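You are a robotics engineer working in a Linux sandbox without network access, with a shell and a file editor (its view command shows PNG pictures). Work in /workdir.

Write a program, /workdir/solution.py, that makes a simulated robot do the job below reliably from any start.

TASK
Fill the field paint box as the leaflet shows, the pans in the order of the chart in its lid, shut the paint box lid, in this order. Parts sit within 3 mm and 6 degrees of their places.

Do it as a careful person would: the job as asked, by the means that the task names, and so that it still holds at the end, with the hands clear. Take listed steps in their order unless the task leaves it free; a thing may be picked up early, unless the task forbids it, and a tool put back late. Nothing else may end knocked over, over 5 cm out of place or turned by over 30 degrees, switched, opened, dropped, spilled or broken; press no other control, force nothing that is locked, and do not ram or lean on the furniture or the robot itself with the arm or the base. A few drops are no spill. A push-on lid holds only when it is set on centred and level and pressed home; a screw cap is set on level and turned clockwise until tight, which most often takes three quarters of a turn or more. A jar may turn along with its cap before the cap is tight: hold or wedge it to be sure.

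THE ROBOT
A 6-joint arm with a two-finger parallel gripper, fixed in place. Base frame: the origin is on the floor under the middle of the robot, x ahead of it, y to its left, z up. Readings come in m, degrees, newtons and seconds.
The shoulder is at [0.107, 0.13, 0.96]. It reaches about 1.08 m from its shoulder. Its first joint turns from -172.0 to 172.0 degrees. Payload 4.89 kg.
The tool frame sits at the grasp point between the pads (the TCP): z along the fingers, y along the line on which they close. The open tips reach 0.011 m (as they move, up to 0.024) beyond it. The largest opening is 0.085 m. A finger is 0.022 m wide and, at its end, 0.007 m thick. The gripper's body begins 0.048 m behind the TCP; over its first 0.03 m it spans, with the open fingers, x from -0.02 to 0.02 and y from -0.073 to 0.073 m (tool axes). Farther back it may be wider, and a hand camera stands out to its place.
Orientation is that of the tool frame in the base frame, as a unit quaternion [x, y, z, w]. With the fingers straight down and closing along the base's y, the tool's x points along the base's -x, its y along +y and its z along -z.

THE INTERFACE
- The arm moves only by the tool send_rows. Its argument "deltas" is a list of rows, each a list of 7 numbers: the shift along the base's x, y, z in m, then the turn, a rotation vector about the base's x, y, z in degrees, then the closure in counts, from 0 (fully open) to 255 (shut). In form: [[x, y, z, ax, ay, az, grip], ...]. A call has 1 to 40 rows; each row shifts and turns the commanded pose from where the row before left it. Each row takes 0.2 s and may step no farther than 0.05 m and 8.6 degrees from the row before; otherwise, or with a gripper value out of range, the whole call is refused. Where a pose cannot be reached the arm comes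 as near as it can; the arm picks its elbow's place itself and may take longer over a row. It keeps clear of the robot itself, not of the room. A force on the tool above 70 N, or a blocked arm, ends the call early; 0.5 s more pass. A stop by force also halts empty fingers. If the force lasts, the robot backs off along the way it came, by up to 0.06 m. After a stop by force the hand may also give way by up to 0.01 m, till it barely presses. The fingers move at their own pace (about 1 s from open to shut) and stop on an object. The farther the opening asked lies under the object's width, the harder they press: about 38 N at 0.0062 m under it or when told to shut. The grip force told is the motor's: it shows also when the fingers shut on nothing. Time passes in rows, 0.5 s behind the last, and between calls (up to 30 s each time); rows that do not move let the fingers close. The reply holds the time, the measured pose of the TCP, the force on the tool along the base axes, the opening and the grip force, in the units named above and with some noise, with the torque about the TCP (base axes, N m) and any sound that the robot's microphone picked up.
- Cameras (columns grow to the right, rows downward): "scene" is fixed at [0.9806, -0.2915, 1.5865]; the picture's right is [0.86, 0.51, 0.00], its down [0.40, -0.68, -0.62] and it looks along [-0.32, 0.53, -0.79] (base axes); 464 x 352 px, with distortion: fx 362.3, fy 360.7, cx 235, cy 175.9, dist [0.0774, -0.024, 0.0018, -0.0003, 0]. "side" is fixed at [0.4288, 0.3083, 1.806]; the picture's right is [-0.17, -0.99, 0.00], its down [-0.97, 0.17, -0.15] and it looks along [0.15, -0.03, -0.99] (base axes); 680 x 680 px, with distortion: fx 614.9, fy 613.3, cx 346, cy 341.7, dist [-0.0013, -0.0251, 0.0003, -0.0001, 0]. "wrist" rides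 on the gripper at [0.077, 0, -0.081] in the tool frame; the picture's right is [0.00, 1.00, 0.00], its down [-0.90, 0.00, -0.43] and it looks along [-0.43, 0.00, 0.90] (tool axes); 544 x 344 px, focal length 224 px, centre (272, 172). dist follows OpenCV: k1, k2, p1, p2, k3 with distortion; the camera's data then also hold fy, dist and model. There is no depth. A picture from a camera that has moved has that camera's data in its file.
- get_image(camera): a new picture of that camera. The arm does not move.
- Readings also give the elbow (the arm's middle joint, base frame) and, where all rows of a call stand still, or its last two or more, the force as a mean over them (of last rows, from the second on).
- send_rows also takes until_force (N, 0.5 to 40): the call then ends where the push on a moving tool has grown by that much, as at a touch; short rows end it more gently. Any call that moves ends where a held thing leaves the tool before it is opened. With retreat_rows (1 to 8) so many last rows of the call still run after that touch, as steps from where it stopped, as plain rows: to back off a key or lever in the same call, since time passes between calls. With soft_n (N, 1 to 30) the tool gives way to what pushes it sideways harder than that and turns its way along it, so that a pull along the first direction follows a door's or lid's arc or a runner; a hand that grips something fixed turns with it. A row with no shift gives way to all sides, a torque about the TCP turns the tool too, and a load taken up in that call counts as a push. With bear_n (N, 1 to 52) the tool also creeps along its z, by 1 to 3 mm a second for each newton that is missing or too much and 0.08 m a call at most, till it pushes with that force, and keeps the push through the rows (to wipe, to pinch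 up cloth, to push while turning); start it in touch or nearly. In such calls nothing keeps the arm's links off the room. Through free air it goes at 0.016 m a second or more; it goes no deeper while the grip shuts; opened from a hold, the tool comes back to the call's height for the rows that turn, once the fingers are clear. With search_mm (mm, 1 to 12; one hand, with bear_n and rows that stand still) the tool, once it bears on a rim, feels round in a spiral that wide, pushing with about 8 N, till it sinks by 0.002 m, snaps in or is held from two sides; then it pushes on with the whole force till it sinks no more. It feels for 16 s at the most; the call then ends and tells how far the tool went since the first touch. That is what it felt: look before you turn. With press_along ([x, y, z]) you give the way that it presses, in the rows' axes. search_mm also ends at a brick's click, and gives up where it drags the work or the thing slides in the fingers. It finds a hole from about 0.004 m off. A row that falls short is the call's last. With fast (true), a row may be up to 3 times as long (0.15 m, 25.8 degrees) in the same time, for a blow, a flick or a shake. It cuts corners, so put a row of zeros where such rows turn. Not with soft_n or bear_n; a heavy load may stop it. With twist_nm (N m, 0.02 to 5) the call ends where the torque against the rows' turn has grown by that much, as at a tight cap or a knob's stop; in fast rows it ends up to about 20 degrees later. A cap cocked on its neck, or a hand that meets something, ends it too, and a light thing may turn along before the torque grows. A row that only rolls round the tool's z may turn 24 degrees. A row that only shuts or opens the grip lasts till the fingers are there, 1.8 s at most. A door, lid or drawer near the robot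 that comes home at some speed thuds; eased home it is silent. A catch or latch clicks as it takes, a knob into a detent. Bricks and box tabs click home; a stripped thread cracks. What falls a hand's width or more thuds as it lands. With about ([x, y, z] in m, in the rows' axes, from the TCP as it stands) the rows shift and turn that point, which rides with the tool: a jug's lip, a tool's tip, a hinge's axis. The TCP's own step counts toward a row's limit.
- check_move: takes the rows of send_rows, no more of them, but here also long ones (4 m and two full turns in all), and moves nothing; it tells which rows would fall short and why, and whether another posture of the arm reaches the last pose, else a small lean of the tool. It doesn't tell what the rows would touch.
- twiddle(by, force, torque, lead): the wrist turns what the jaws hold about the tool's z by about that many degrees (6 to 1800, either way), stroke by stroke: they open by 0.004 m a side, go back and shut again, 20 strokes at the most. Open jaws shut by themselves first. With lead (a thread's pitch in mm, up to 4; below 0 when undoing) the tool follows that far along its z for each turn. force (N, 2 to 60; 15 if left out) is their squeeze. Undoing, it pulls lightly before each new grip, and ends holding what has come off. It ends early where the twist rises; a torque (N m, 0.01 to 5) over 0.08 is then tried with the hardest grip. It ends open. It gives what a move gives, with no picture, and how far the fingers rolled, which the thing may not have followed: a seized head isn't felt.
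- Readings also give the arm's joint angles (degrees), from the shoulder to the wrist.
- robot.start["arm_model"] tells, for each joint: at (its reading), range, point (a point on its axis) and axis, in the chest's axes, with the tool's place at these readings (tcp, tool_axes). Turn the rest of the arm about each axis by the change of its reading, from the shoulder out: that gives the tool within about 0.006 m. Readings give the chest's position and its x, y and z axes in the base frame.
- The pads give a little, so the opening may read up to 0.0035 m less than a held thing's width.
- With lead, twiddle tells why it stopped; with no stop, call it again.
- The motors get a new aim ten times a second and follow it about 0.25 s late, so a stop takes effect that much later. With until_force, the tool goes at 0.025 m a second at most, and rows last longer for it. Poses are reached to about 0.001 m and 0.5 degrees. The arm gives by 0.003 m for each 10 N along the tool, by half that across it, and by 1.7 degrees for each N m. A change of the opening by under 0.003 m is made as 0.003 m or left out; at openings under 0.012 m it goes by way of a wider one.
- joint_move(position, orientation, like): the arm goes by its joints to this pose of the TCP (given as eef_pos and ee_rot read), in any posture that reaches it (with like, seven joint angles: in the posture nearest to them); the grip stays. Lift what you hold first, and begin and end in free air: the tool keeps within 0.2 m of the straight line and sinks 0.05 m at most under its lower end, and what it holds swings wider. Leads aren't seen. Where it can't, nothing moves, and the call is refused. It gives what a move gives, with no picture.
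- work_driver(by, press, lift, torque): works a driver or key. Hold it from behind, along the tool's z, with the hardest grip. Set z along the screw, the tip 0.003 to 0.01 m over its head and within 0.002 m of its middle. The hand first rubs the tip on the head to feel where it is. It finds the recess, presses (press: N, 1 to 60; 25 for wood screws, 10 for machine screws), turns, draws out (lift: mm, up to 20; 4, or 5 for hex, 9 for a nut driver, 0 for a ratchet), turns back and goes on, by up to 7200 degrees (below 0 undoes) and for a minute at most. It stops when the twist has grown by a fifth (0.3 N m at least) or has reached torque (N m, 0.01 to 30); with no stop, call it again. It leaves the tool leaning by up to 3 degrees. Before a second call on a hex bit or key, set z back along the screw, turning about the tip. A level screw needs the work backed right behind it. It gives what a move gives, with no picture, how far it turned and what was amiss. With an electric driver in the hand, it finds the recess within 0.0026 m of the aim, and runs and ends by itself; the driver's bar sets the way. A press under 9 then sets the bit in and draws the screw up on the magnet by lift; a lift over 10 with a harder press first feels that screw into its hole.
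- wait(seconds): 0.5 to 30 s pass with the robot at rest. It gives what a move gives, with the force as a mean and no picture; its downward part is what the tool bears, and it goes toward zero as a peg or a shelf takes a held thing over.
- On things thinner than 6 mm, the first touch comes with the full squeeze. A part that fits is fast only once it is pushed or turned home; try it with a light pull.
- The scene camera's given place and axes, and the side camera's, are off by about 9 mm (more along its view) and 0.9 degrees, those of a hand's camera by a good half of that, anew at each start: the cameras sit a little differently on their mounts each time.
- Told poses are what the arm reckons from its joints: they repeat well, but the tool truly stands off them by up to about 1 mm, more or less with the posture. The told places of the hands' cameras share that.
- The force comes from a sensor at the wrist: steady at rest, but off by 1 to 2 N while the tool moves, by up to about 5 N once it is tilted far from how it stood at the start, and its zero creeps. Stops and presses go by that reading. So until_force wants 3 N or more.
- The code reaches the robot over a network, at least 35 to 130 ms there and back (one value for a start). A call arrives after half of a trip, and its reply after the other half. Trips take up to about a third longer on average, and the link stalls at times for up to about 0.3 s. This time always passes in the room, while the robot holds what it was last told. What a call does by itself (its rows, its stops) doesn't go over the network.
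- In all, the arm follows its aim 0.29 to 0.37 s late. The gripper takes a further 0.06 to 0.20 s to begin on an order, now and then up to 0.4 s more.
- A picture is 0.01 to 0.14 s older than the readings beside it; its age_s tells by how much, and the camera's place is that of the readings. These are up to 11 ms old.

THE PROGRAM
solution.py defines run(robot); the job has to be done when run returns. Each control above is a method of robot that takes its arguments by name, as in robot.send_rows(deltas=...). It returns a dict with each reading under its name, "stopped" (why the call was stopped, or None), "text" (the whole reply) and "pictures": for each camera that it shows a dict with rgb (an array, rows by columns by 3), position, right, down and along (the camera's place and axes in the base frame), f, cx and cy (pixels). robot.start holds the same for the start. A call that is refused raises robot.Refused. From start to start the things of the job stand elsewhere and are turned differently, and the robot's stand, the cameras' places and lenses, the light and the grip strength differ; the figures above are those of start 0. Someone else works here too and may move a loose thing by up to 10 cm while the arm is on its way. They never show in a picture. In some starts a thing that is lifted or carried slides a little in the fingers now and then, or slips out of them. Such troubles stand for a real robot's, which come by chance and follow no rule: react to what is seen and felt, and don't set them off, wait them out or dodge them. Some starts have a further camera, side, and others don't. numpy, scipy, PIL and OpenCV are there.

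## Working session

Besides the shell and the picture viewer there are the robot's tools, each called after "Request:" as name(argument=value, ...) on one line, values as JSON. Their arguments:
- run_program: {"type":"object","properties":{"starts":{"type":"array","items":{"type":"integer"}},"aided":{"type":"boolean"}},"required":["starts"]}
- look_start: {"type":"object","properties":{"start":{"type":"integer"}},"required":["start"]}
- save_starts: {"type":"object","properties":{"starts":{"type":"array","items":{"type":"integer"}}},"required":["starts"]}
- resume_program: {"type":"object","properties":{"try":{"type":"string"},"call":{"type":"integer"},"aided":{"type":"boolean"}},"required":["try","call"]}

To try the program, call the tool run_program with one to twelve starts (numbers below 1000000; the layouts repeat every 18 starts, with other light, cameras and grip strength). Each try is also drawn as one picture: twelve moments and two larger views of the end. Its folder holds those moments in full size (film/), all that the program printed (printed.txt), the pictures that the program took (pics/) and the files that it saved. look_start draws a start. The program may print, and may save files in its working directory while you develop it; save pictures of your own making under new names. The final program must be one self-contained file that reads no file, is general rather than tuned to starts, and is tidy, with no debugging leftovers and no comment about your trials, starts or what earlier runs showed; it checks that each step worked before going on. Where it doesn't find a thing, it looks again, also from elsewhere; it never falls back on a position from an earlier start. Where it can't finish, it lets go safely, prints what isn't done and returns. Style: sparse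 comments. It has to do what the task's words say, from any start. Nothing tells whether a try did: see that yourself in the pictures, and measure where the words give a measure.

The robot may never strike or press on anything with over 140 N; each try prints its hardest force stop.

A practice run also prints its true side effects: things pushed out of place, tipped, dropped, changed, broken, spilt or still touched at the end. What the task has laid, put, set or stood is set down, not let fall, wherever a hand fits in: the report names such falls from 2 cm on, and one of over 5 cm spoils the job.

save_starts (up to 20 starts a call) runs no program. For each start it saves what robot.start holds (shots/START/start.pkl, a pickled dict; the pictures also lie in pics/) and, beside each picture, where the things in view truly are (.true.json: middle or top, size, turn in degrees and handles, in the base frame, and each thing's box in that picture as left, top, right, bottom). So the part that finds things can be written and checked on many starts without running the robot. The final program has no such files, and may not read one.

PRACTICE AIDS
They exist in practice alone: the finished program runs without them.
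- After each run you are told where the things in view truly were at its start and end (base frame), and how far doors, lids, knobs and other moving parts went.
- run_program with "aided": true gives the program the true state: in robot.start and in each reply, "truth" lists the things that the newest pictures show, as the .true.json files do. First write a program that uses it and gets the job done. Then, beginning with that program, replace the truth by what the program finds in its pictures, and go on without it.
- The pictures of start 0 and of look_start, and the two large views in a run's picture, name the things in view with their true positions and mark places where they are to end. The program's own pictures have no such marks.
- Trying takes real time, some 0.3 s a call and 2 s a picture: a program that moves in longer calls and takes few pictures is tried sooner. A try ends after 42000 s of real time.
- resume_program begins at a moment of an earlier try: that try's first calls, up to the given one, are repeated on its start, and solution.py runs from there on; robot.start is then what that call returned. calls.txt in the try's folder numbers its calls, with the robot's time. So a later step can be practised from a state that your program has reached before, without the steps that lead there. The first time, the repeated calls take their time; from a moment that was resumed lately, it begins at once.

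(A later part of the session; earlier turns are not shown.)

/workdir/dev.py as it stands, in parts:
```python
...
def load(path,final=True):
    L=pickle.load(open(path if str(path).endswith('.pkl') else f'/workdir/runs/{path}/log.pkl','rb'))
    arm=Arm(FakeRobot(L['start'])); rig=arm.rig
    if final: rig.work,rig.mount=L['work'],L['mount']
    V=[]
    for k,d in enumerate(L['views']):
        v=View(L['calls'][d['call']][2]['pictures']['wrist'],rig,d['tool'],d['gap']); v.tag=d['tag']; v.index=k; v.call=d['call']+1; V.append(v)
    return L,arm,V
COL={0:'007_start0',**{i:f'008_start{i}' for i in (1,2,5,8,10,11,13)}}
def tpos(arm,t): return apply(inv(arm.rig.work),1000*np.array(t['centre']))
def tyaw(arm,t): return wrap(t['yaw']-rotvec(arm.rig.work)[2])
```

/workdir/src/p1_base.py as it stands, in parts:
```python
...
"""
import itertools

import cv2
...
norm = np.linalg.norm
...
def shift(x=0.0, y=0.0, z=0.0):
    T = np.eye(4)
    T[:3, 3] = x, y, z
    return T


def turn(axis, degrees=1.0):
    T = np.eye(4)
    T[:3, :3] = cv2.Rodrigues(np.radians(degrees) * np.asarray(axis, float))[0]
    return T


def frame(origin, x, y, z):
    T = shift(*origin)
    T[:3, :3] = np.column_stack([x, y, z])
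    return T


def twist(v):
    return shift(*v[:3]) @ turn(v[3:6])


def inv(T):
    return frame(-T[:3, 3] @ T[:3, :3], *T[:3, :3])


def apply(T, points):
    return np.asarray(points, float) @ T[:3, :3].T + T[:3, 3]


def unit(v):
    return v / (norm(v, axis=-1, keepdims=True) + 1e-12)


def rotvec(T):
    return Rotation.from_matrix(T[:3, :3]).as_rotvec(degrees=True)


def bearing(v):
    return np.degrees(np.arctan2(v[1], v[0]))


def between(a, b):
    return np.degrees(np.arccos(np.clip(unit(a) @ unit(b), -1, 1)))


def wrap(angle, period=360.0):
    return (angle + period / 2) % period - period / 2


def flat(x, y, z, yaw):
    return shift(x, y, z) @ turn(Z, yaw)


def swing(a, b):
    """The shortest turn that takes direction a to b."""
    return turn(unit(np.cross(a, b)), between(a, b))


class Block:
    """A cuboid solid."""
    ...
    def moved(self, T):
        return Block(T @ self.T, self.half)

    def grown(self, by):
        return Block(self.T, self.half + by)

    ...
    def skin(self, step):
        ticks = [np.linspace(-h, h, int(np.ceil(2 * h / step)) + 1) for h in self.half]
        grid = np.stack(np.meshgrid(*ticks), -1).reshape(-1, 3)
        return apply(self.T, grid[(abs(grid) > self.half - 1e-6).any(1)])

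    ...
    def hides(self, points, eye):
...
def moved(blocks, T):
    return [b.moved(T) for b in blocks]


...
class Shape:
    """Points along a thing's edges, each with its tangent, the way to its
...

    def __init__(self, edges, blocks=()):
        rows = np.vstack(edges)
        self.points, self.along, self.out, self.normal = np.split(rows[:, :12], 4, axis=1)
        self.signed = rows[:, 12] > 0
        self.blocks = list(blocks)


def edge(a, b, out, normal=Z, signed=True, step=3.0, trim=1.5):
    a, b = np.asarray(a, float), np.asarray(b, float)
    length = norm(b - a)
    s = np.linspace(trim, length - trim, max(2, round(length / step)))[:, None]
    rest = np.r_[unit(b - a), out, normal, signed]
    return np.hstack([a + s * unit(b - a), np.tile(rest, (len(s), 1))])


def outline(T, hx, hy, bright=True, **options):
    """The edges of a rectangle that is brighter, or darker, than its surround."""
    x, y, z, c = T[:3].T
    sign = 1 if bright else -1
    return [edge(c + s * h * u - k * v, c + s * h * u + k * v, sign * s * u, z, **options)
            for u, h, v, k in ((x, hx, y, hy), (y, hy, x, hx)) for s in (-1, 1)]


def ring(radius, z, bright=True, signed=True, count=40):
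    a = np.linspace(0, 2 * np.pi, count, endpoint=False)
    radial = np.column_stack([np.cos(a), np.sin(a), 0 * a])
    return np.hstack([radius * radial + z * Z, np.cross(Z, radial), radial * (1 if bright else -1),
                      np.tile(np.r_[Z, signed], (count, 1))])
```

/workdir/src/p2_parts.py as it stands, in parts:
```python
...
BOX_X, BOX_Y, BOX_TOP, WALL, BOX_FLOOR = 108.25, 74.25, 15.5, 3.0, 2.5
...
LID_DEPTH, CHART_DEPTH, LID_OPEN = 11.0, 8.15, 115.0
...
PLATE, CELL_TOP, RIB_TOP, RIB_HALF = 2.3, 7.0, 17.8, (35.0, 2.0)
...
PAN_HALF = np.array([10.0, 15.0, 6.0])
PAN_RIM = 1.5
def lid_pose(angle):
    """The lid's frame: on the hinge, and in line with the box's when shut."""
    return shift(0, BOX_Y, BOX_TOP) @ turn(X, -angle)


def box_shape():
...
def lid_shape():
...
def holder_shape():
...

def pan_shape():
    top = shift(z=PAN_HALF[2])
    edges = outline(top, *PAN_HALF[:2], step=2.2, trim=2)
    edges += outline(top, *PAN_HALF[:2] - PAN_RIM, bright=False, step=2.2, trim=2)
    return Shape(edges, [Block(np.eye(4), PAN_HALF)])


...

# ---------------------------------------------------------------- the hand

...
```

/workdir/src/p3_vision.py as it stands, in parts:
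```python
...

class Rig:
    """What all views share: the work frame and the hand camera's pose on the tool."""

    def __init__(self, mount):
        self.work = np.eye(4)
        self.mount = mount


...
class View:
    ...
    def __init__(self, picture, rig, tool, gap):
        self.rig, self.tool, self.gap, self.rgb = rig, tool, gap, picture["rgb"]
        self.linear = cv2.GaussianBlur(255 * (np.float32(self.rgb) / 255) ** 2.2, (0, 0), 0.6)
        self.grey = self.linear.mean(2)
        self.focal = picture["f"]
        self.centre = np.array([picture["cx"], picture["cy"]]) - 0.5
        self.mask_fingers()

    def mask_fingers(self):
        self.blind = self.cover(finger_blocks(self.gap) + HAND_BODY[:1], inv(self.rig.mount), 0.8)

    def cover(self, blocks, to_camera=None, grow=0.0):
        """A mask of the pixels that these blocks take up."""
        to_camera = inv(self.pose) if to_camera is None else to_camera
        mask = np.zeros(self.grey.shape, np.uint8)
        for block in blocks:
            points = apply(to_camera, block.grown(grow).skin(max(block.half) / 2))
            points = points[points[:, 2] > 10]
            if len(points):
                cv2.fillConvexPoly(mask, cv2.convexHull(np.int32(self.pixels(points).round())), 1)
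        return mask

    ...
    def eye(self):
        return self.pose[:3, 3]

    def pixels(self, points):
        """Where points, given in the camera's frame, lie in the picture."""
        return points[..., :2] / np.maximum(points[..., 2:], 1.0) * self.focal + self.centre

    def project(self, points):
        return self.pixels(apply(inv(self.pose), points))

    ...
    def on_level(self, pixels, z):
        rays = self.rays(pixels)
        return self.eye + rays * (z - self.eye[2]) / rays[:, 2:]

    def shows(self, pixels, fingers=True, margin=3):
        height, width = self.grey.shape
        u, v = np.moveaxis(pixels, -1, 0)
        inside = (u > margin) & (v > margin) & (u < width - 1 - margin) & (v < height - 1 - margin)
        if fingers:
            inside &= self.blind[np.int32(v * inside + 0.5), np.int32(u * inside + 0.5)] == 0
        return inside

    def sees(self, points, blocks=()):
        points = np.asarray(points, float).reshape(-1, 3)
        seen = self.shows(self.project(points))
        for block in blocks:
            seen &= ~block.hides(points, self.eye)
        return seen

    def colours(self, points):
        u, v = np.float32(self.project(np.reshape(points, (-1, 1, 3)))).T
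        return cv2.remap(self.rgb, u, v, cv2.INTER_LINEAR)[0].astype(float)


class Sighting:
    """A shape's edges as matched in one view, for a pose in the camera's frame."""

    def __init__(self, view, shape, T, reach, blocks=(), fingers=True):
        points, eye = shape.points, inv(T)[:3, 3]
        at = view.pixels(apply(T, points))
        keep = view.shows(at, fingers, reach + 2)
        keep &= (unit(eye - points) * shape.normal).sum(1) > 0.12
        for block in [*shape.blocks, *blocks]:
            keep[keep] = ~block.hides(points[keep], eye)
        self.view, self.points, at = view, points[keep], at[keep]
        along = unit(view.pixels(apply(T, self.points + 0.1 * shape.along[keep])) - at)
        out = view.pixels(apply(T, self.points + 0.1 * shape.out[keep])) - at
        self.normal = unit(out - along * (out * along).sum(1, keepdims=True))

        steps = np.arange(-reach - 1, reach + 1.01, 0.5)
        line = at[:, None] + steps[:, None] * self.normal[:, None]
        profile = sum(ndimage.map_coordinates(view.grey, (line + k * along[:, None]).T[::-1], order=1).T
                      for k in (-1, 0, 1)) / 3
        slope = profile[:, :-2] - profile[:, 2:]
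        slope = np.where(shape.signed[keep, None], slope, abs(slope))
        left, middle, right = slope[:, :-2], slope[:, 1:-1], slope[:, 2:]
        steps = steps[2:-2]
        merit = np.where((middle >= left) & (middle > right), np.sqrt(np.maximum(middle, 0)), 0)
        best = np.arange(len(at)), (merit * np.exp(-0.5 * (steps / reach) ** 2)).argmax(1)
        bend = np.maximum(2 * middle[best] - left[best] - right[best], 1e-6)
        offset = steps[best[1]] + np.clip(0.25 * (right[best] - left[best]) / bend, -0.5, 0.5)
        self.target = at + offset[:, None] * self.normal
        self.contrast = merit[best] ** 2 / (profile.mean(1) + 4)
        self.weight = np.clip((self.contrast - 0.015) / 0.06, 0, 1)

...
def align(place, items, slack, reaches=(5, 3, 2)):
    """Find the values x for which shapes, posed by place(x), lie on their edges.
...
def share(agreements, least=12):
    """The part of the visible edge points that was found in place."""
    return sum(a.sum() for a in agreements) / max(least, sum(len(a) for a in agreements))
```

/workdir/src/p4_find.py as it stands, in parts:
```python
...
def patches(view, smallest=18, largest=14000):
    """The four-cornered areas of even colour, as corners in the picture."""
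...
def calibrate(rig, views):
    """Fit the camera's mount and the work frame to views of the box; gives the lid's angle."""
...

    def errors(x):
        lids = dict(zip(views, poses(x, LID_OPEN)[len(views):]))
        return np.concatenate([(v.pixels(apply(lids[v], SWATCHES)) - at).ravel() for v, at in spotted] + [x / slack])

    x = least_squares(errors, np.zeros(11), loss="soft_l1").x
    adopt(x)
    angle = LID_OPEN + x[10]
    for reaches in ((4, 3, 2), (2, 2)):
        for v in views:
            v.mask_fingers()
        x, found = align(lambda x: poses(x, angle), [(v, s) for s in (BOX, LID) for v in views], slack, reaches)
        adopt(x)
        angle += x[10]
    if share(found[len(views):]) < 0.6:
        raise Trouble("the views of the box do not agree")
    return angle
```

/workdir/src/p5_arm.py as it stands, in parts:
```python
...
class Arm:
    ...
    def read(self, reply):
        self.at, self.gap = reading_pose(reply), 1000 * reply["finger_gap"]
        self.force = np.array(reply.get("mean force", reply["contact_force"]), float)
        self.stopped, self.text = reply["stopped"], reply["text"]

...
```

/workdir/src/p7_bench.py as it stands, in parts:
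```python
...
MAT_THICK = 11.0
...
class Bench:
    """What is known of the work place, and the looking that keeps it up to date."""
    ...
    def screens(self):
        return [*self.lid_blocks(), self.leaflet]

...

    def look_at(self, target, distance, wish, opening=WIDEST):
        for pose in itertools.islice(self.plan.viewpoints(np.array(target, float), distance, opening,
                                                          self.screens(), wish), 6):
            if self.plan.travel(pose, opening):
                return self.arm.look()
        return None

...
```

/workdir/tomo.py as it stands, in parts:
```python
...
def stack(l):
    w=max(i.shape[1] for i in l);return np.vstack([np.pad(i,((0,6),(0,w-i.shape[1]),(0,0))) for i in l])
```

View /workdir/v/a.png

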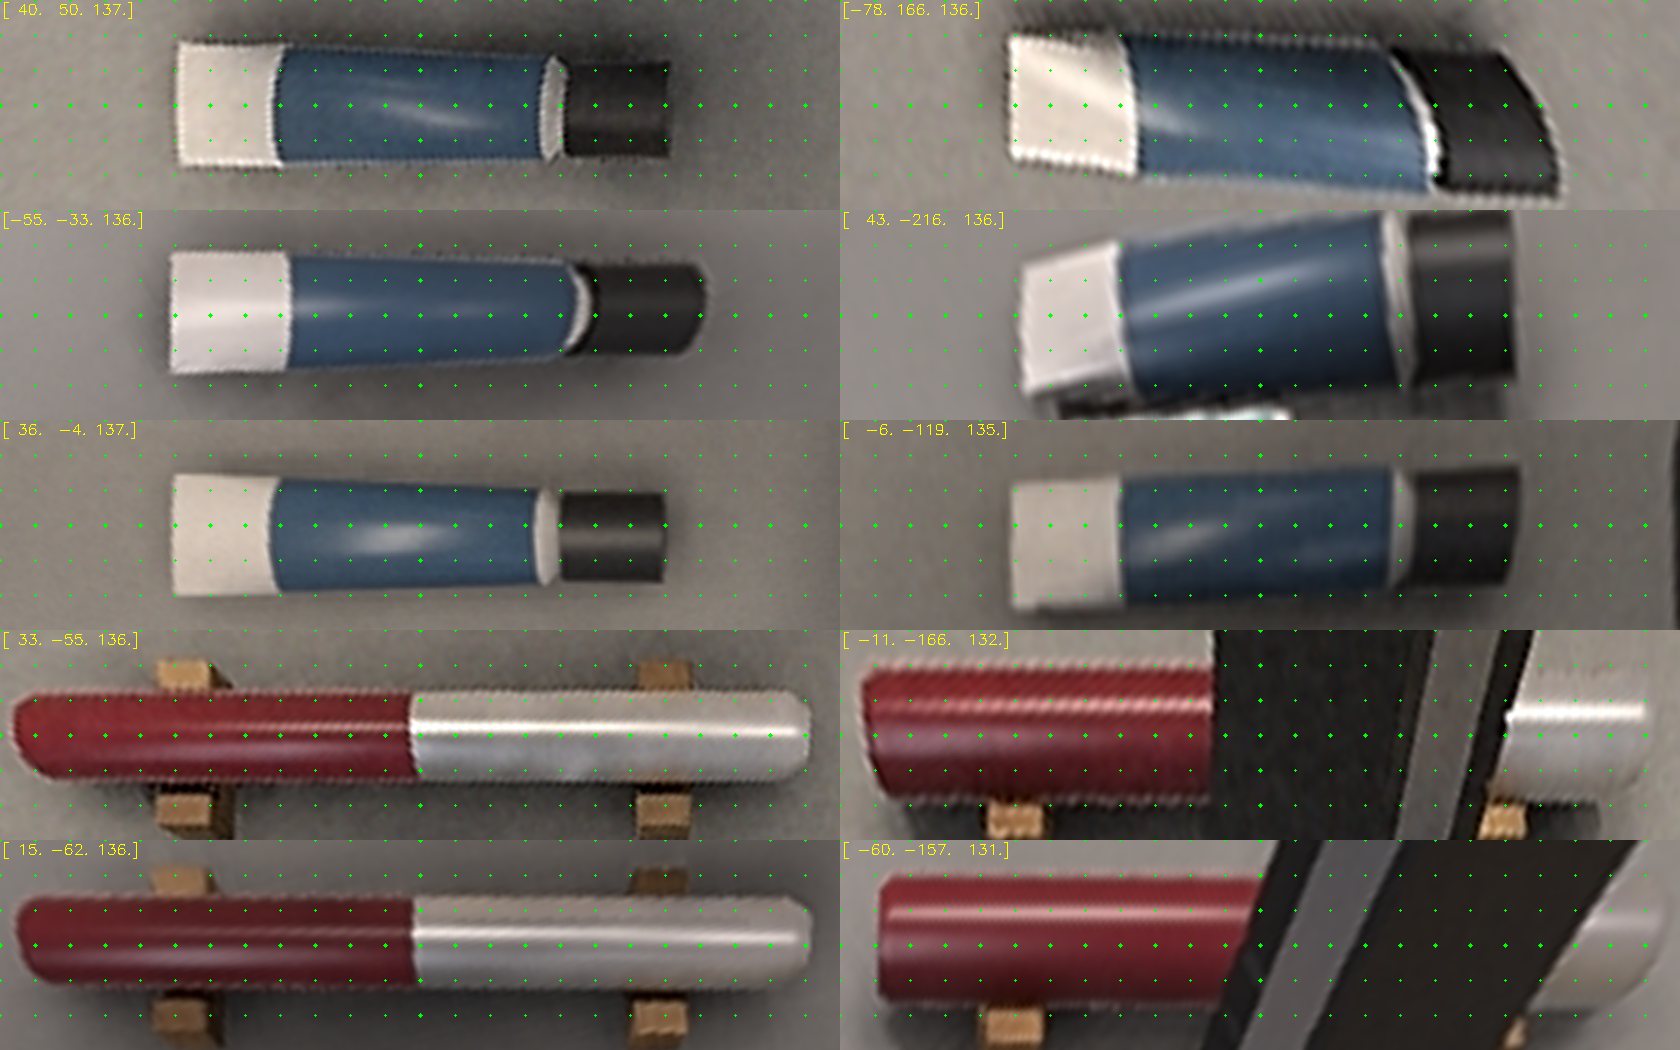

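```bash
cd /workdir && python - <<'EOF'
s=open('src/p3_vision.py').read()
s=s.replace('''    """What all views share: the work frame and the hand camera's pose on the tool."""

    def __init__(self, mount):
        self.work = np.eye(4)
        self.mount = mount
''','''    """What all views share: the work frame, the camera's pose on the tool and the light's colour."""

    def __init__(self, mount):
        self.work, self.mount, self.light = np.eye(4), mount, np.ones(3, np.float32)
''')
s=s.replace('''        self.linear = cv2.GaussianBlur(255 * (np.float32(self.rgb) / 255) ** 2.2, (0, 0), 0.6)
        self.grey = self.linear.mean(2)
''','''        self.linear = cv2.GaussianBlur(255 * (np.float32(self.rgb) / 255) ** 2.2, (0, 0), 0.6)
''')
s=s.replace('''        self.mask_fingers()

    def mask_fingers(self):
''','''        self.update()

    def update(self):
        r, g, b = np.moveaxis(self.linear / self.rig.light, 2, 0)
        self.channels = {"white": np.minimum(np.minimum(r, g), b),
                         "yellow": 100 + 100 * (g - b) / (g + b + 1), "red": 100 + 100 * (r - g) / (r + g + 1)}
''')
s=s.replace("np.zeros(self.grey.shape, np.uint8)","np.zeros(self.rgb.shape[:2], np.uint8)").replace("height, width = self.grey.shape","height, width = self.blind.shape")
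a=s.index("    def colours(self, points):"); b=s.index("class Sighting")
s=s[:a]+'''    def colours(self, points):
        """The colours at these points, as under white light."""
        return sample(self.linear, self.project(np.reshape(points, (-1, 1, 3))))[:, 0] / self.rig.light

    def from_above(self, z, screens):
        """The channels, redrawn on the grid at that height; nan where it is not seen."""
        points = apply(inv(self.pose), GRID + z * Z)
        at = self.pixels(points)
        hidden = sample(self.blind | self.cover(screens, grow=2), at) > 0
        seen = self.shows(at, False) & ~hidden & (points[..., 2] > 30) & (points[..., 2] < 520)
        return {name: np.where(seen, sample(c, at), np.nan) for name, c in self.channels.items()}


'''+s[b:]
s=s.replace('''class Rig:''','''GRID_STEP = 1.25
GRID = np.stack(np.meshgrid(np.arange(-530, 520, GRID_STEP), np.arange(-220, 420, GRID_STEP), 0), -1)[:, :, 0]


def sample(image, pixels):
    return cv2.remap(image, np.float32(pixels), None, cv2.INTER_LINEAR, borderMode=cv2.BORDER_REPLICATE)


class Rig:''')
s=s.replace('''        profile = sum(ndimage.map_coordinates(view.grey, (line + k * along[:, None]).T[::-1], order=1).T
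                      for k in (-1, 0, 1)) / 3
''','''        profile = line[..., 0]
        if len(at):
            profile = sum(sample(view.channels[shape.channel], line + k * along[:, None]) for k in (-1, 0, 1)) / 3
''')
open('src/p3_vision.py','w').write(s)

s=open('src/p1_base.py').read()
s=s.replace("def __init__(self, edges, blocks=()):","def __init__(self, edges, blocks=(), channel=\"white\"):").replace("        self.blocks = list(blocks)\n","        self.blocks, self.channel = list(blocks), channel\n")
open('src/p1_base.py','w').write(s)

s=open('src/p2_parts.py').read()
a=s.index("def pan_shape():"); b=s.index("# ---------------------------------------------------------------- the hand")
s=s[:a]+'''def rod_shape(sections, eye, channel="white"):
    """The outline and the colour bands of a round rod along x, as seen from eye.

    A section gives x, two half widths, and the tone of the stretch after it:
    1 for brighter than the ground, -1 for darker, 0 to leave it out.
    """
    def point(section, angle):
        x, wide, high, _ = section
        angle = np.arctan2(eye[2] / high, eye[1] / wide) + np.radians(angle)
        return np.array([x, wide * np.cos(angle), high * np.sin(angle)])

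    edges, facing = [], unit(eye)
    for i, section in enumerate(sections):
        before, tone = sections[i - 1][3], section[3]
        for side in (-90, 90) if tone else ():
            a, b = point(section, side), point(sections[i + 1], side)
            if norm(b - a) > 6:
                edges.append(edge(a, b, tone * np.sign(side) * unit(np.cross(X, eye)), facing, step=2.5))
        if tone != before:
            end_on = (i == 0 and eye[0] < section[0]) or (i == len(sections) - 1 and eye[0] > section[0])
            arc = [point(section, 180 * end_on + a) for a in (-45, -15, 15, 45)]
            edges += [edge(a, b, np.sign(before - tone) * X, facing, trim=0.7) for a, b in zip(arc, arc[1:])]
    return Shape(edges, channel=channel)


def hull_shape(points, eye, channel):
    """The outline of a convex thing that is brighter than its ground, as seen from eye."""
    seen = apply(swing(eye, Z), points - eye)
    hull = points[cv2.convexHull(np.float32(1000 * seen[:, :2] / seen[:, 2:]), returnPoints=False)[:, 0]]
    edges = []
    for a, b in zip(hull, np.roll(hull, 1, 0)):
        out = unit(np.cross(b - a, eye))
        if norm(np.cross(b - a, unit(eye))) > 4:
            edges.append(edge(a, b, out * np.sign(out @ a), unit(eye), step=2.5, trim=1))
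    return Shape(edges, channel=channel)


BOX, LID, HOLDER = box_shape(), lid_shape(), holder_shape()


'''+s[b:]
open('src/p2_parts.py','w').write(s)

s=open('src/p4_find.py').read()
s=s.replace('''            v.mask_fingers()
''','''            v.update()
''')
s=s.replace('''    for reaches in ((4, 3, 2), (2, 2)):
        for v in views:''','''    paper = apply(lid_pose(angle), [(x, -y, CHART_DEPTH) for x in range(-95, 96, 5) for y in (14, 69, 75, 81, 137)])
    tones = np.vstack([v.colours(paper[v.sees(paper)]) for v, _ in spotted])
    tones = tones[tones.min(1) > np.percentile(tones.min(1), 60)]
    rig.light = rig.light * np.median(tones / tones[:, 1:2], axis=0)
    for reaches in ((4, 3, 2), (2, 2)):
        for v in views:''')
s=s.replace('''    return angle
''','''    return angle


def blobs(mask, lengths, widths, z, opening=3):
    """Level poses, x along the longer side, of the mask's patches that have about this size."""
    mask = cv2.morphologyEx(np.uint8(mask), cv2.MORPH_CLOSE, np.ones((3, 3)))
    size = int(opening / GRID_STEP) | 1
    mask = cv2.morphologyEx(mask, cv2.MORPH_OPEN, cv2.getStructuringElement(cv2.MORPH_ELLIPSE, (size, size)))
    for contour in cv2.findContours(mask, cv2.RETR_EXTERNAL, cv2.CHAIN_APPROX_SIMPLE)[0]:
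        centre, sides, yaw = cv2.minAreaRect(np.float32(GRID[contour[:, 0, 1], contour[:, 0, 0], :2]))
        if lengths[0] < max(sides) < lengths[1] and widths[0] < min(sides) < widths[1]:
            yield flat(*centre, z, yaw + 90 * (sides[1] > sides[0]))


class Thing:
    """A loose part. rise is how high its frame is over a level support."""

    name, half, rise, sure = "", np.zeros(3), 0.0, 0.7
    slack, reaches = (6, 6, 5, 12, 12, 12), (5, 3, 2)

    def __init__(self, T):
        self.T, self.fit, self.seen, self.level = T, 0.0, 0, False

    @property
    def at(self):
        return self.T[:3, 3]

    @property
    def solids(self):
        return [Block(np.eye(4), self.half)]

    def blocks(self):
        return moved(self.solids, self.T)

    def refine(self, views, screens, slack=None, reaches=None):
        """Fit the pose to the views that show it; fit then tells how well they agree."""
        views = sorted((v for v in views if v.sees(self.at, screens)[0]), key=lambda v: norm(v.eye - self.at))[:4]
        views = [v for v in views if norm(v.eye - self.at) < max(400, 1.3 * norm(views[0].eye - self.at))]
        self.fit, self.seen = 0.0, len(views)
        if views:
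            T, back, cameras = self.T, inv(self.T), [inv(v.pose) for v in views]
            items = [(v, self.shape(apply(back, v.eye)), moved(screens, back)) for v in views]

            def place(x):
                self.T = shift(*T[:3, 3]) @ twist(x) @ shift(*-T[:3, 3]) @ T
                return [camera @ self.T for camera in cameras]

            found = align(place, items, slack or self.slack, reaches or self.reaches)[1]
            self.fit = share(found, 0.6 * len(items[0][1].points))
        return self

    def lying(self):
        """The nearest level pose, and its height over the support."""
        return swing(self.T[:3, 2], Z) @ frame((0, 0, 0), *self.T[:3, :3].T), self.rise

    def rest_on(self, levels, views, screens):
        """Take it to lie flat on one of these levels, unless the views say otherwise."""
        R, rise = self.lying()
        z = min(levels, key=lambda z: abs(z + rise - self.at[2])) + rise
        if abs(z - self.at[2]) < 5 and norm(rotvec(R @ inv(self.T))) < 14:
            other = copy.copy(self)
            other.T = shift(*self.at[:2], z) @ R
            other.refine(views, screens, (4, 4, 0.15, 0.1, 0.1, 8), (3, 2))
            near = abs(z - self.at[2]) < 1.5 and norm(rotvec(R @ inv(self.T))) < 5
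            if other.fit > self.fit - (0.12 if near else 0.02):
                self.T, self.fit, self.level = other.T, other.fit, True
        return self


class Holder(Thing):
    name, solids = "pan holder", HOLDER.blocks
    slack, reaches, sure = (8, 8, 5, 2, 2, 4), (8, 5, 3, 2), 0.55

    def shape(self, eye):
        return HOLDER

    @classmethod
    def guesses(cls, view, top, levels):
        white = np.where(abs(top["yellow"] - 100) < 17, top["white"], np.nan)
        for factor in (1.5, 2, 2.6) if np.isfinite(white).any() else ():
            mask = ndimage.binary_closing(white > factor * np.nanpercentile(white, 35), iterations=3)
            for T in blobs(mask, (150, 185), (105, 140), 6, 40):
                yield cls(T)


class Cup(Thing):
    name, half, rise = "water cup", np.array([18.0, 18.0, 9.0]), 9.0
    slack, sure = (5, 5, 5, 10, 10, 0.01), 0.55
    rim = Shape([ring(18.0, 9.0), ring(16.6, 9.0, bright=False)])

    @property
    def solids(self):
        return [Block(turn(Z, a), (17.4, 4.7, 9)) for a in range(0, 180, 30)]

    def shape(self, eye):
        return self.rim

    @classmethod
    def guesses(cls, view, top, levels):
        for z in (7, 13, 19):
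            white = np.log(view.from_above(z, ())["white"] + 4)
            white = np.float32(np.where(np.isfinite(top["white"] + white), white, 0))
            ridge = np.minimum(cv2.morphologyEx(white, cv2.MORPH_TOPHAT, np.ones((5, 5))), 0.2)
            arcs = [sum(np.roll(ridge, np.int32(np.round(p[:2] / GRID_STEP)), (0, 1)) for p in arc)
                    for arc in np.split(ring(17.3, 0, count=32), 4)]
            merit = (np.min(arcs, 0) + np.mean(arcs, 0)) / (16 * 0.2)
            peaks = np.argwhere((merit == ndimage.maximum_filter(merit, 25)) & (merit > 0.45))
            for v, u in sorted(peaks, key=lambda p: -merit[tuple(p)])[:2]:
                yield cls(shift(*GRID[v, u, :2], z - 9))


class Sponge(Thing):
    name, half, rise = "sponge", np.array([17.0, 22.0, 8.5]), 8.5
    reaches = (7, 5, 3, 2)

    def shape(self, eye):
        corners = Block(np.eye(4), self.half - 2).corners()
        return hull_shape((corners[:, None] + 2 * unit(Block(np.eye(4), (1, 1, 1)).skin(1))).reshape(-1, 3),
                          eye, "yellow")

    @classmethod
    def guesses(cls, view, top, levels):
        for T in blobs(top["yellow"] > 148, (36, 68), (27, 56), 6):
            centre = view.project(T[:3, 3])
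            for z, yaw in itertools.product(levels(T[:3, 3]), (90, 0)):
                yield cls(flat(*view.on_level(centre, z + cls.rise)[0], bearing(T[:3, 0]) + yaw))


class Brush(Thing):
    """Its red half lies towards -x."""

    name, half, rise = "brush", np.array([55.5, 5.5, 5.5]), 5.5
    slack = (6, 6, 5, 3, 3, 6)
    sections = [(-55.5, 4.2, 4.2, 1), (-53, 5.5, 5.5, 1), (0, 5.5, 5.5, 0)]

    def shape(self, eye):
        return rod_shape(self.sections, eye, "red")

    def refine(self, *args, **options):
        super().refine(*args, **options)
        self.T = frame(self.at, *swing(X, self.T[:3, 0] * (1, 1, 0))[:3, :3].T) if False else upright(self.T)
        return self

    @classmethod
    def guesses(cls, view, top, levels):
        for T in blobs(top["red"] > 132, (42, 68), (6, 20), 6):
            centre = view.project(T[:3, 3])
            for z in (*levels(T[:3, 3]), 5.5):
                yield cls.light_end_first(view, flat(*view.on_level(centre, z + cls.rise)[0], bearing(T[:3, 0])))

    @classmethod
    def light_end_first(cls, view, T):
        ends = [apply(T, [(s * x, y, 2) for x in range(33, 78, 4) for y in (-2, 0, 2, 9, -9)]) for s in (1, -1)]
        ends = [np.log(view.colours(e).min(1) + 3).reshape(-1, 5) for e in ends]
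        shine = [np.median(e[:, :3].max(1) - e[:, 3:].mean(1)) for e in ends]
        return cls(T @ turn(Z, 180 * (shine[1] > shine[0])) @ shift(27.7))


class Tube(Thing):
    """Its cap lies towards +x."""

    name, half, rise = "paint tube", np.array([35.5, 8.5, 7.0]), 6.0
    slack, reaches, sure = (6, 6, 5, 20, 6, 8), (6, 4, 3, 2), 0.6
    sections = [(-35.3, 8.5, 1, 1), (-20, 8.1, 3, -1), (18.5, 7, 7, 1), (21.3, 6.3, 6.3, -1), (35.3, 6.3, 6.3, 0)]

    def shape(self, eye):
        return rod_shape(self.sections, eye)

    def rest_on(self, levels, views, screens):
        return self

    @classmethod
    def guesses(cls, view, top, levels):
        for T in blobs((top["red"] < 85) & (top["yellow"] < 88), (30, 58), (8, 24), 6, 5):
            centre = view.project(T[:3, 3])
            for z, yaw in itertools.product(levels(T[:3, 3]), (0, 180)):
                yield cls(flat(*view.on_level(centre, z + cls.rise)[0], bearing(T[:3, 0]) + yaw) @ turn(Y, -3))


class Pan(Thing):
    """Its paint lies towards +z. colour is its place in the chart, once that is known."""

    name, half, rise, sure = "paint pan", PAN_HALF, PAN_HALF[2], 0.72
    slack, reaches = (4, 4, 4, 12, 12, 12), (3, 2, 2)
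    faces = [frame(PAN_HALF * n, u, np.cross(n, u), n) for n, u in ((Z, X), (-Z, X), (X, Z), (-X, Z), (Y, Z), (-Y, Z))]
    sizes = [abs(PAN_HALF @ abs(f[:3, :2])) for f in faces]
    rims = [np.vstack(outline(f, *s, step=2.2, trim=2)) for f, s in zip(faces, sizes)]
    paint = np.vstack(outline(faces[0], *sizes[0] - PAN_RIM, bright=False, step=2.2, trim=2))
    colour, tone = None, None

    def shape(self, eye):
        rims = [r for r, f in zip(self.rims, self.faces) if self.T[2, :3] @ f[:3, 2] > 0.65 or f is self.upper_face()]
        return Shape(rims + [self.paint] * bool(self.T[2, 2] > 0.3))

    def upper_face(self):
        return max(self.faces, key=lambda f: self.T[2, :3] @ f[:3, 2])

    def lying(self):
        face = self.upper_face()
        return swing(self.T[:3, :3] @ face[:3, 2], Z) @ frame((0, 0, 0), *self.T[:3, :3].T), norm(face[:3, 3])

    @classmethod
    def guesses(cls, view, top, levels):
        guesses = []
        for quad in view.quads:
            centre = quad.mean(0)
            at = view.on_level(centre, 6)[0]
            v, u = np.int32((at[1::-1] - GRID[0, 0, 1::-1]) / GRID_STEP)
            if not (0 <= v < len(GRID) and 0 <= u < len(GRID[0]) and np.isfinite(top["white"][v, u])):
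                continue
            middles = (quad + np.roll(quad, 1, 0)) / 2 - centre
            white = sample(view.channels["white"], [centre + middles * (1 + d / norm(middles, axis=1))[:, None]
                                                    for d in (-2.5, 0.8, 1.6, 2.4, 3.2)])
            if (white[1:].max(0) > 1.15 * white[0]).sum() >= 3:
                kinds = [(0, cls.sizes[0] - PAN_RIM)]
            else:
                kinds = [(i, cls.sizes[i]) for i in (1, 2, 4) if (white[1:].min(0) < 0.85 * white[0]).sum() >= 3]
            for (i, size), z in itertools.product(kinds, levels(at)):
                face = cls.faces[i]
                for misfit, T in face_poses(view, quad, size, z + 2 * norm(face[:3, 3])):
                    guesses.append((misfit, T @ inv(face)))
        return [cls(T) for _, T in sorted(guesses, key=lambda g: g[0])]


def upright(T):
    """T, rolled about its x until its y is level."""
    y = unit(np.cross(Z, T[:3, 0]))
    return frame(T[:3, 3], T[:3, 0], y, np.cross(T[:3, 0], y))


def face_poses(view, quad, half, z):
    """Poses, with their misfit, of a rectangle at about that height which would show as this quad."""
    corners = view.on_level(quad, z)
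    centre = corners.mean(0)
    ray, distance = unit(centre - view.eye), norm(centre - view.eye)
    rays = view.rays(quad)
    square_on = rays * (distance / (rays @ ray))[:, None]
    for k in (0, 1):
        axes = np.roll([(-1, 1, 1, -1), (-1, -1, 1, 1)], k, 1) / 4
        sides, level = axes @ square_on, axes @ corners
        grow = (1 + 0.7 * distance / view.focal / norm(sides, axis=1)) / half
        sides, level = sides * grow[:, None], level * grow[:, None]
        misfit = abs(np.linalg.svd(level, compute_uv=False) - 1).max()
        if misfit < 0.22:
            yield misfit, flat(*centre, bearing(level[1]) - 90)
        u, s, _ = np.linalg.svd(sides)
        if 0.85 < s[0] < 1.15 and s[1] > 0.4 * s[0] and misfit > 0.05:
            for sign in (-1, 1):
                x, y = unit(sides / s[0] + sign * np.sqrt(1 - (s[1] / s[0]) ** 2) * u[:, 1:] * ray)
                y *= -np.sign(np.cross(x, y) @ ray)
                if 10 < between(np.cross(x, y), Z) < 58:
                    yield 0.1 + abs(s[0] - 1), frame(centre, x, y, np.cross(x, y))
''')
s=s.replace('''        self.T = frame(self.at, *swing(X, self.T[:3, 0] * (1, 1, 0))[:3, :3].T) if False else upright(self.T)
''','''        self.T = upright(self.T)
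''')
s=s.replace('''        for quad in view.quads:
''','''        for quad in patches(view):
''')
s+='''

def find(kind, views, screens, levels, taken=()):
    """The things of a kind that the views show, surest first; taken are things already placed."""
    found = []
    for view in views:
        for thing in kind.guesses(view, view.from_above(6, screens), levels):
            known = [t for t in found if t.fit > 0.88 and (t.level or t.seen > 1)]
            if any(b.grown(-1).hides(thing.at[None] + 40 * unit(thing.at - view.eye), view.eye)[0]
                   for t in [*known, *taken] for b in t.blocks()[:1]):
                continue
            if thing.refine([view], screens).fit > kind.sure - 0.15:
                thing.refine(views, screens).rest_on(levels(thing.at), views, screens)
                if thing.fit > kind.sure and -14 < min(b.corners()[:, 2].min() for b in thing.blocks()) < 22:
                    found.append(thing)
    things = []
    for thing in sorted(found, key=lambda t: -(t.fit + 0.04 * min(t.seen, 3) + 0.03 * t.level)):
        if all(norm(thing.at - t.at) > 16 for t in things):
            things.append(thing)
    return things
'''
open('src/p4_find.py','w').write(s)
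s=open('src/p1_base.py').read()
s=s.replace("import itertools\n","import copy\nimport itertools\n")
open('src/p1_base.py','w').write(s)

s=open('src/p7_bench.py').read()
s=s.replace('''    def look_at(''','''    def levels(self, point):
        """The heights of what a thing there may be lying on."""
        if max(abs(point[:2]) - (BOX_X, BOX_Y)) < 0:
            return [BOX_FLOOR, BOX_FLOOR + PLATE, 10.0]
        beyond = max(abs(point[:2] - self.mat.T[:2, 3]) - self.mat.half[:2])
        return [0.0] * bool(beyond < 14) + [-MAT_THICK] * bool(beyond > -10) + [-5.0] * bool(abs(beyond) < 20)

    def look_at(''')
open('src/p7_bench.py','w').write(s)
EOF
cat >> dev.py <<'EOF'
def recal(r):
    L,arm,V=load(r); b=Bench(arm)
    b.lid_angle=calibrate(arm.rig,[v for v in V if v.tag=='cal'])
    for v in V: v.update()
    return L,arm,V,b
def cached(r):
    f=f'/tmp/cal_{r}.pkl'
    if not os.path.exists(f):
        L,arm,V,b=recal(r); pickle.dump((arm.rig.work,arm.rig.mount,arm.rig.light,b.lid_angle),open(f,'wb'))
    L,arm,V=load(r); b=Bench(arm)
    arm.rig.work,arm.rig.mount,arm.rig.light,b.lid_angle=pickle.load(open(f,'rb'))
    for v in V: v.update()
    return L,arm,V,b
NAMES={'pan holder':Holder,'water cup':Cup,'small sponge':Sponge,'travel brush':Brush,'gouache tube':Tube,'paint pan':Pan}
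def describe(arm,L,t):
    c=[u for u in L['things'] if NAMES[u['name']] is type(t)]
    s=f"{t.name[-6:]} {t.at.round(1)} fit {t.fit:.2f} n{t.seen} {'L' if t.level else '-'} tilt {between(t.T[:3,2],Z):.0f}"
    if c:
        u=min(c,key=lambda u:norm(tpos(arm,u)-t.at)); e=t.at+(9*Z if type(t) is Holder else 0)-tpos(arm,u)
        return s+f" | err {e.round(1)} {wrap(bearing(t.T[:3,0])-tyaw(arm,u),360 if type(t) in(Tube,Brush) else 180):.1f} true tilt {u['tilt']}",norm(e),u
    return s,0,None
EOF
cat > t_find.py <<'EOF'
from dev import *
for i in map(int,sys.argv[1:]):
    L,arm,V,b=cached(COL[i]); S=[v for v in V if v.tag=='survey']; taken=[]; print('start',i,len(S))
    for kind in (Holder,Sponge,Brush,Tube,Cup,Pan):
        t=time.time(); f=find(kind,S,b.screens(),b.levels,taken); dt=time.time()-t
        if kind is not Pan: taken+=f[:1]
        print(' ',kind.__name__,len(f),f'{dt:.1f}s',end=' ')
        for th in f:
            s,e,u=describe(arm,L,th)
            if kind is not Pan or e>1.6 or th.fit<0.85 or (not th.level): print('  ',s)
        if kind is Pan:
            for u in L['things']:
                if u['name']=='paint pan' and all(norm(tpos(arm,u)-t.at)>5 for t in f): print('   MISSED',tpos(arm,u),u['tilt'])
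        if not f: print()
EOF
python t_find.py 0 2
```

```text
start 0 7
  Holder 1 1.2s    holder [-235.2  119.5    7.9] fit 0.98 n2 - tilt 0 | err [0.2 0.2 0.4] -0.1 true tilt 0
  Sponge 1 0.4s    sponge [360.5 122.4   7.8] fit 0.79 n1 - tilt 19 | err [ 0.6 -2.4  4.2] 2.0 true tilt 14
  Brush 1 0.5s    brush [236.3 149.5   9.1] fit 0.88 n3 - tilt 2 | err [ 2.3 -0.5 -1.4] -0.3 true tilt 0
  Tube 1 0.4s    t tube [219.2  70.2   7.1] fit 0.96 n2 - tilt 3 | err [1.3 0.1 1.6] 0.3 true tilt 3
  Cup 1 2.2s    er cup [-200.2   27.     9. ] fit 0.62 n3 L tilt 0
  Pan 15 3.7s    nt pan [-400.   153.9   -5. ] fit 0.99 n1 L tilt 0 | err [0.3 1.7 0.4] -0.5 true tilt 0
   nt pan [ 320.8 -123.1   12.3] fit 1.00 n1 - tilt 6 | err [-0.1 -0.3  6.8] -0.8 true tilt 0
   nt pan [250.8 215.1  -3.7] fit 0.88 n3 - tilt 4 | err [-0.1  0.   1.7] 1.1 true tilt 0
   nt pan [-325.1 -103.7    6. ] fit 0.85 n2 L tilt 0 | err [0.4 0.6 0.4] 0.2 true tilt 0
   nt pan [-268.1  -49.2    6. ] fit 0.81 n3 L tilt 0 | err [0.2 0.5 0.4] 0.6 true tilt 0
   nt pan [-299.5  169.6    3.9] fit 0.83 n2 - tilt 99 | err [100.7  17.4   9.3] 54.4 true tilt 0
   nt pan [ -11.9 -108.1    6.1] fit 0.76 n4 L tilt 180 | err [0.3 0.5 0.5] 0.3 true tilt 0
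   nt pan [277.1 -72.1   6. ] fit 0.80 n2 L tilt 0 | err [ 1.6 -0.2  0.4] -0.5 true tilt 0
   nt pan [172.7 231.   -3.4] fit 0.77 n3 - tilt 4 | err [ 0.4 -0.1  2. ] 0.4 true tilt 0
   nt pan [-296.7  153.     9.1] fit 0.74 n2 - tilt 173 | err [103.5   0.9  14.5] -78.6 true tilt 0
   nt pan [-253.9  146.     8.6] fit 0.72 n2 - tilt 175 | err [146.4  -6.1  14.1] -81.1 true tilt 0
   MISSED [ 320.87 -122.78    5.58] 0
start 2 7
  Holder 1 0.7s    holder [-234.9  120.     8. ] fit 0.98 n3 - tilt 0 | err [-0.   0.4  0.1] 0.0 true tilt 0
  Sponge 1 0.3s    sponge [369.   46.6  -0.8] fit 0.97 n2 - tilt 5 | err [-0.6  0.5  2.3] 0.6 true tilt 0
  Brush 1 0.3s    brush [237.7 149.6   8.5] fit 0.88 n3 - tilt 0 | err [ 2.3  0.1 -2.4] -0.0 true tilt 0
  Tube 1 0.3s    t tube [191.4  39.4   6.1] fit 0.95 n3 - tilt 2 | err [-0.1  0.1  0.1] 0.3 true tilt 3
  Cup 1 1.6s    er cup [-304.1  -94.8    9. ] fit 0.99 n2 L tilt 0 | err [0.3 0.4 0.1] 64.1 true tilt 0
  Pan 16 4.2s    nt pan [ 225.3 -153.2    1.8] fit 1.00 n2 - tilt 22 | err [ 0.1 -0.1  0.9] -0.1 true tilt 23
   nt pan [ 78.  237.4  -4.7] fit 0.93 n2 - tilt 168 | err [-0.5 -0.   0.4] 2.7 true tilt 180
   nt pan [-300.5   71.4    3.6] fit 0.87 n3 - tilt 72 | err [-66.2  55.7  -2.4] -31.2 true tilt 0
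   nt pan [-175.5   92.8    7.6] fit 0.86 n2 - tilt 172 | err [-51.  -15.4   1.6] -29.1 true tilt 0
   nt pan [345.4 -43.8  19.9] fit 0.84 n1 - tilt 77 | err [-41.9 -14.3  25. ] -27.4 true tilt 0
   nt pan [-296.2  153.1    9.5] fit 0.76 n2 - tilt 173 | err [-61.9 137.4   3.6] 62.4 true tilt 0
```

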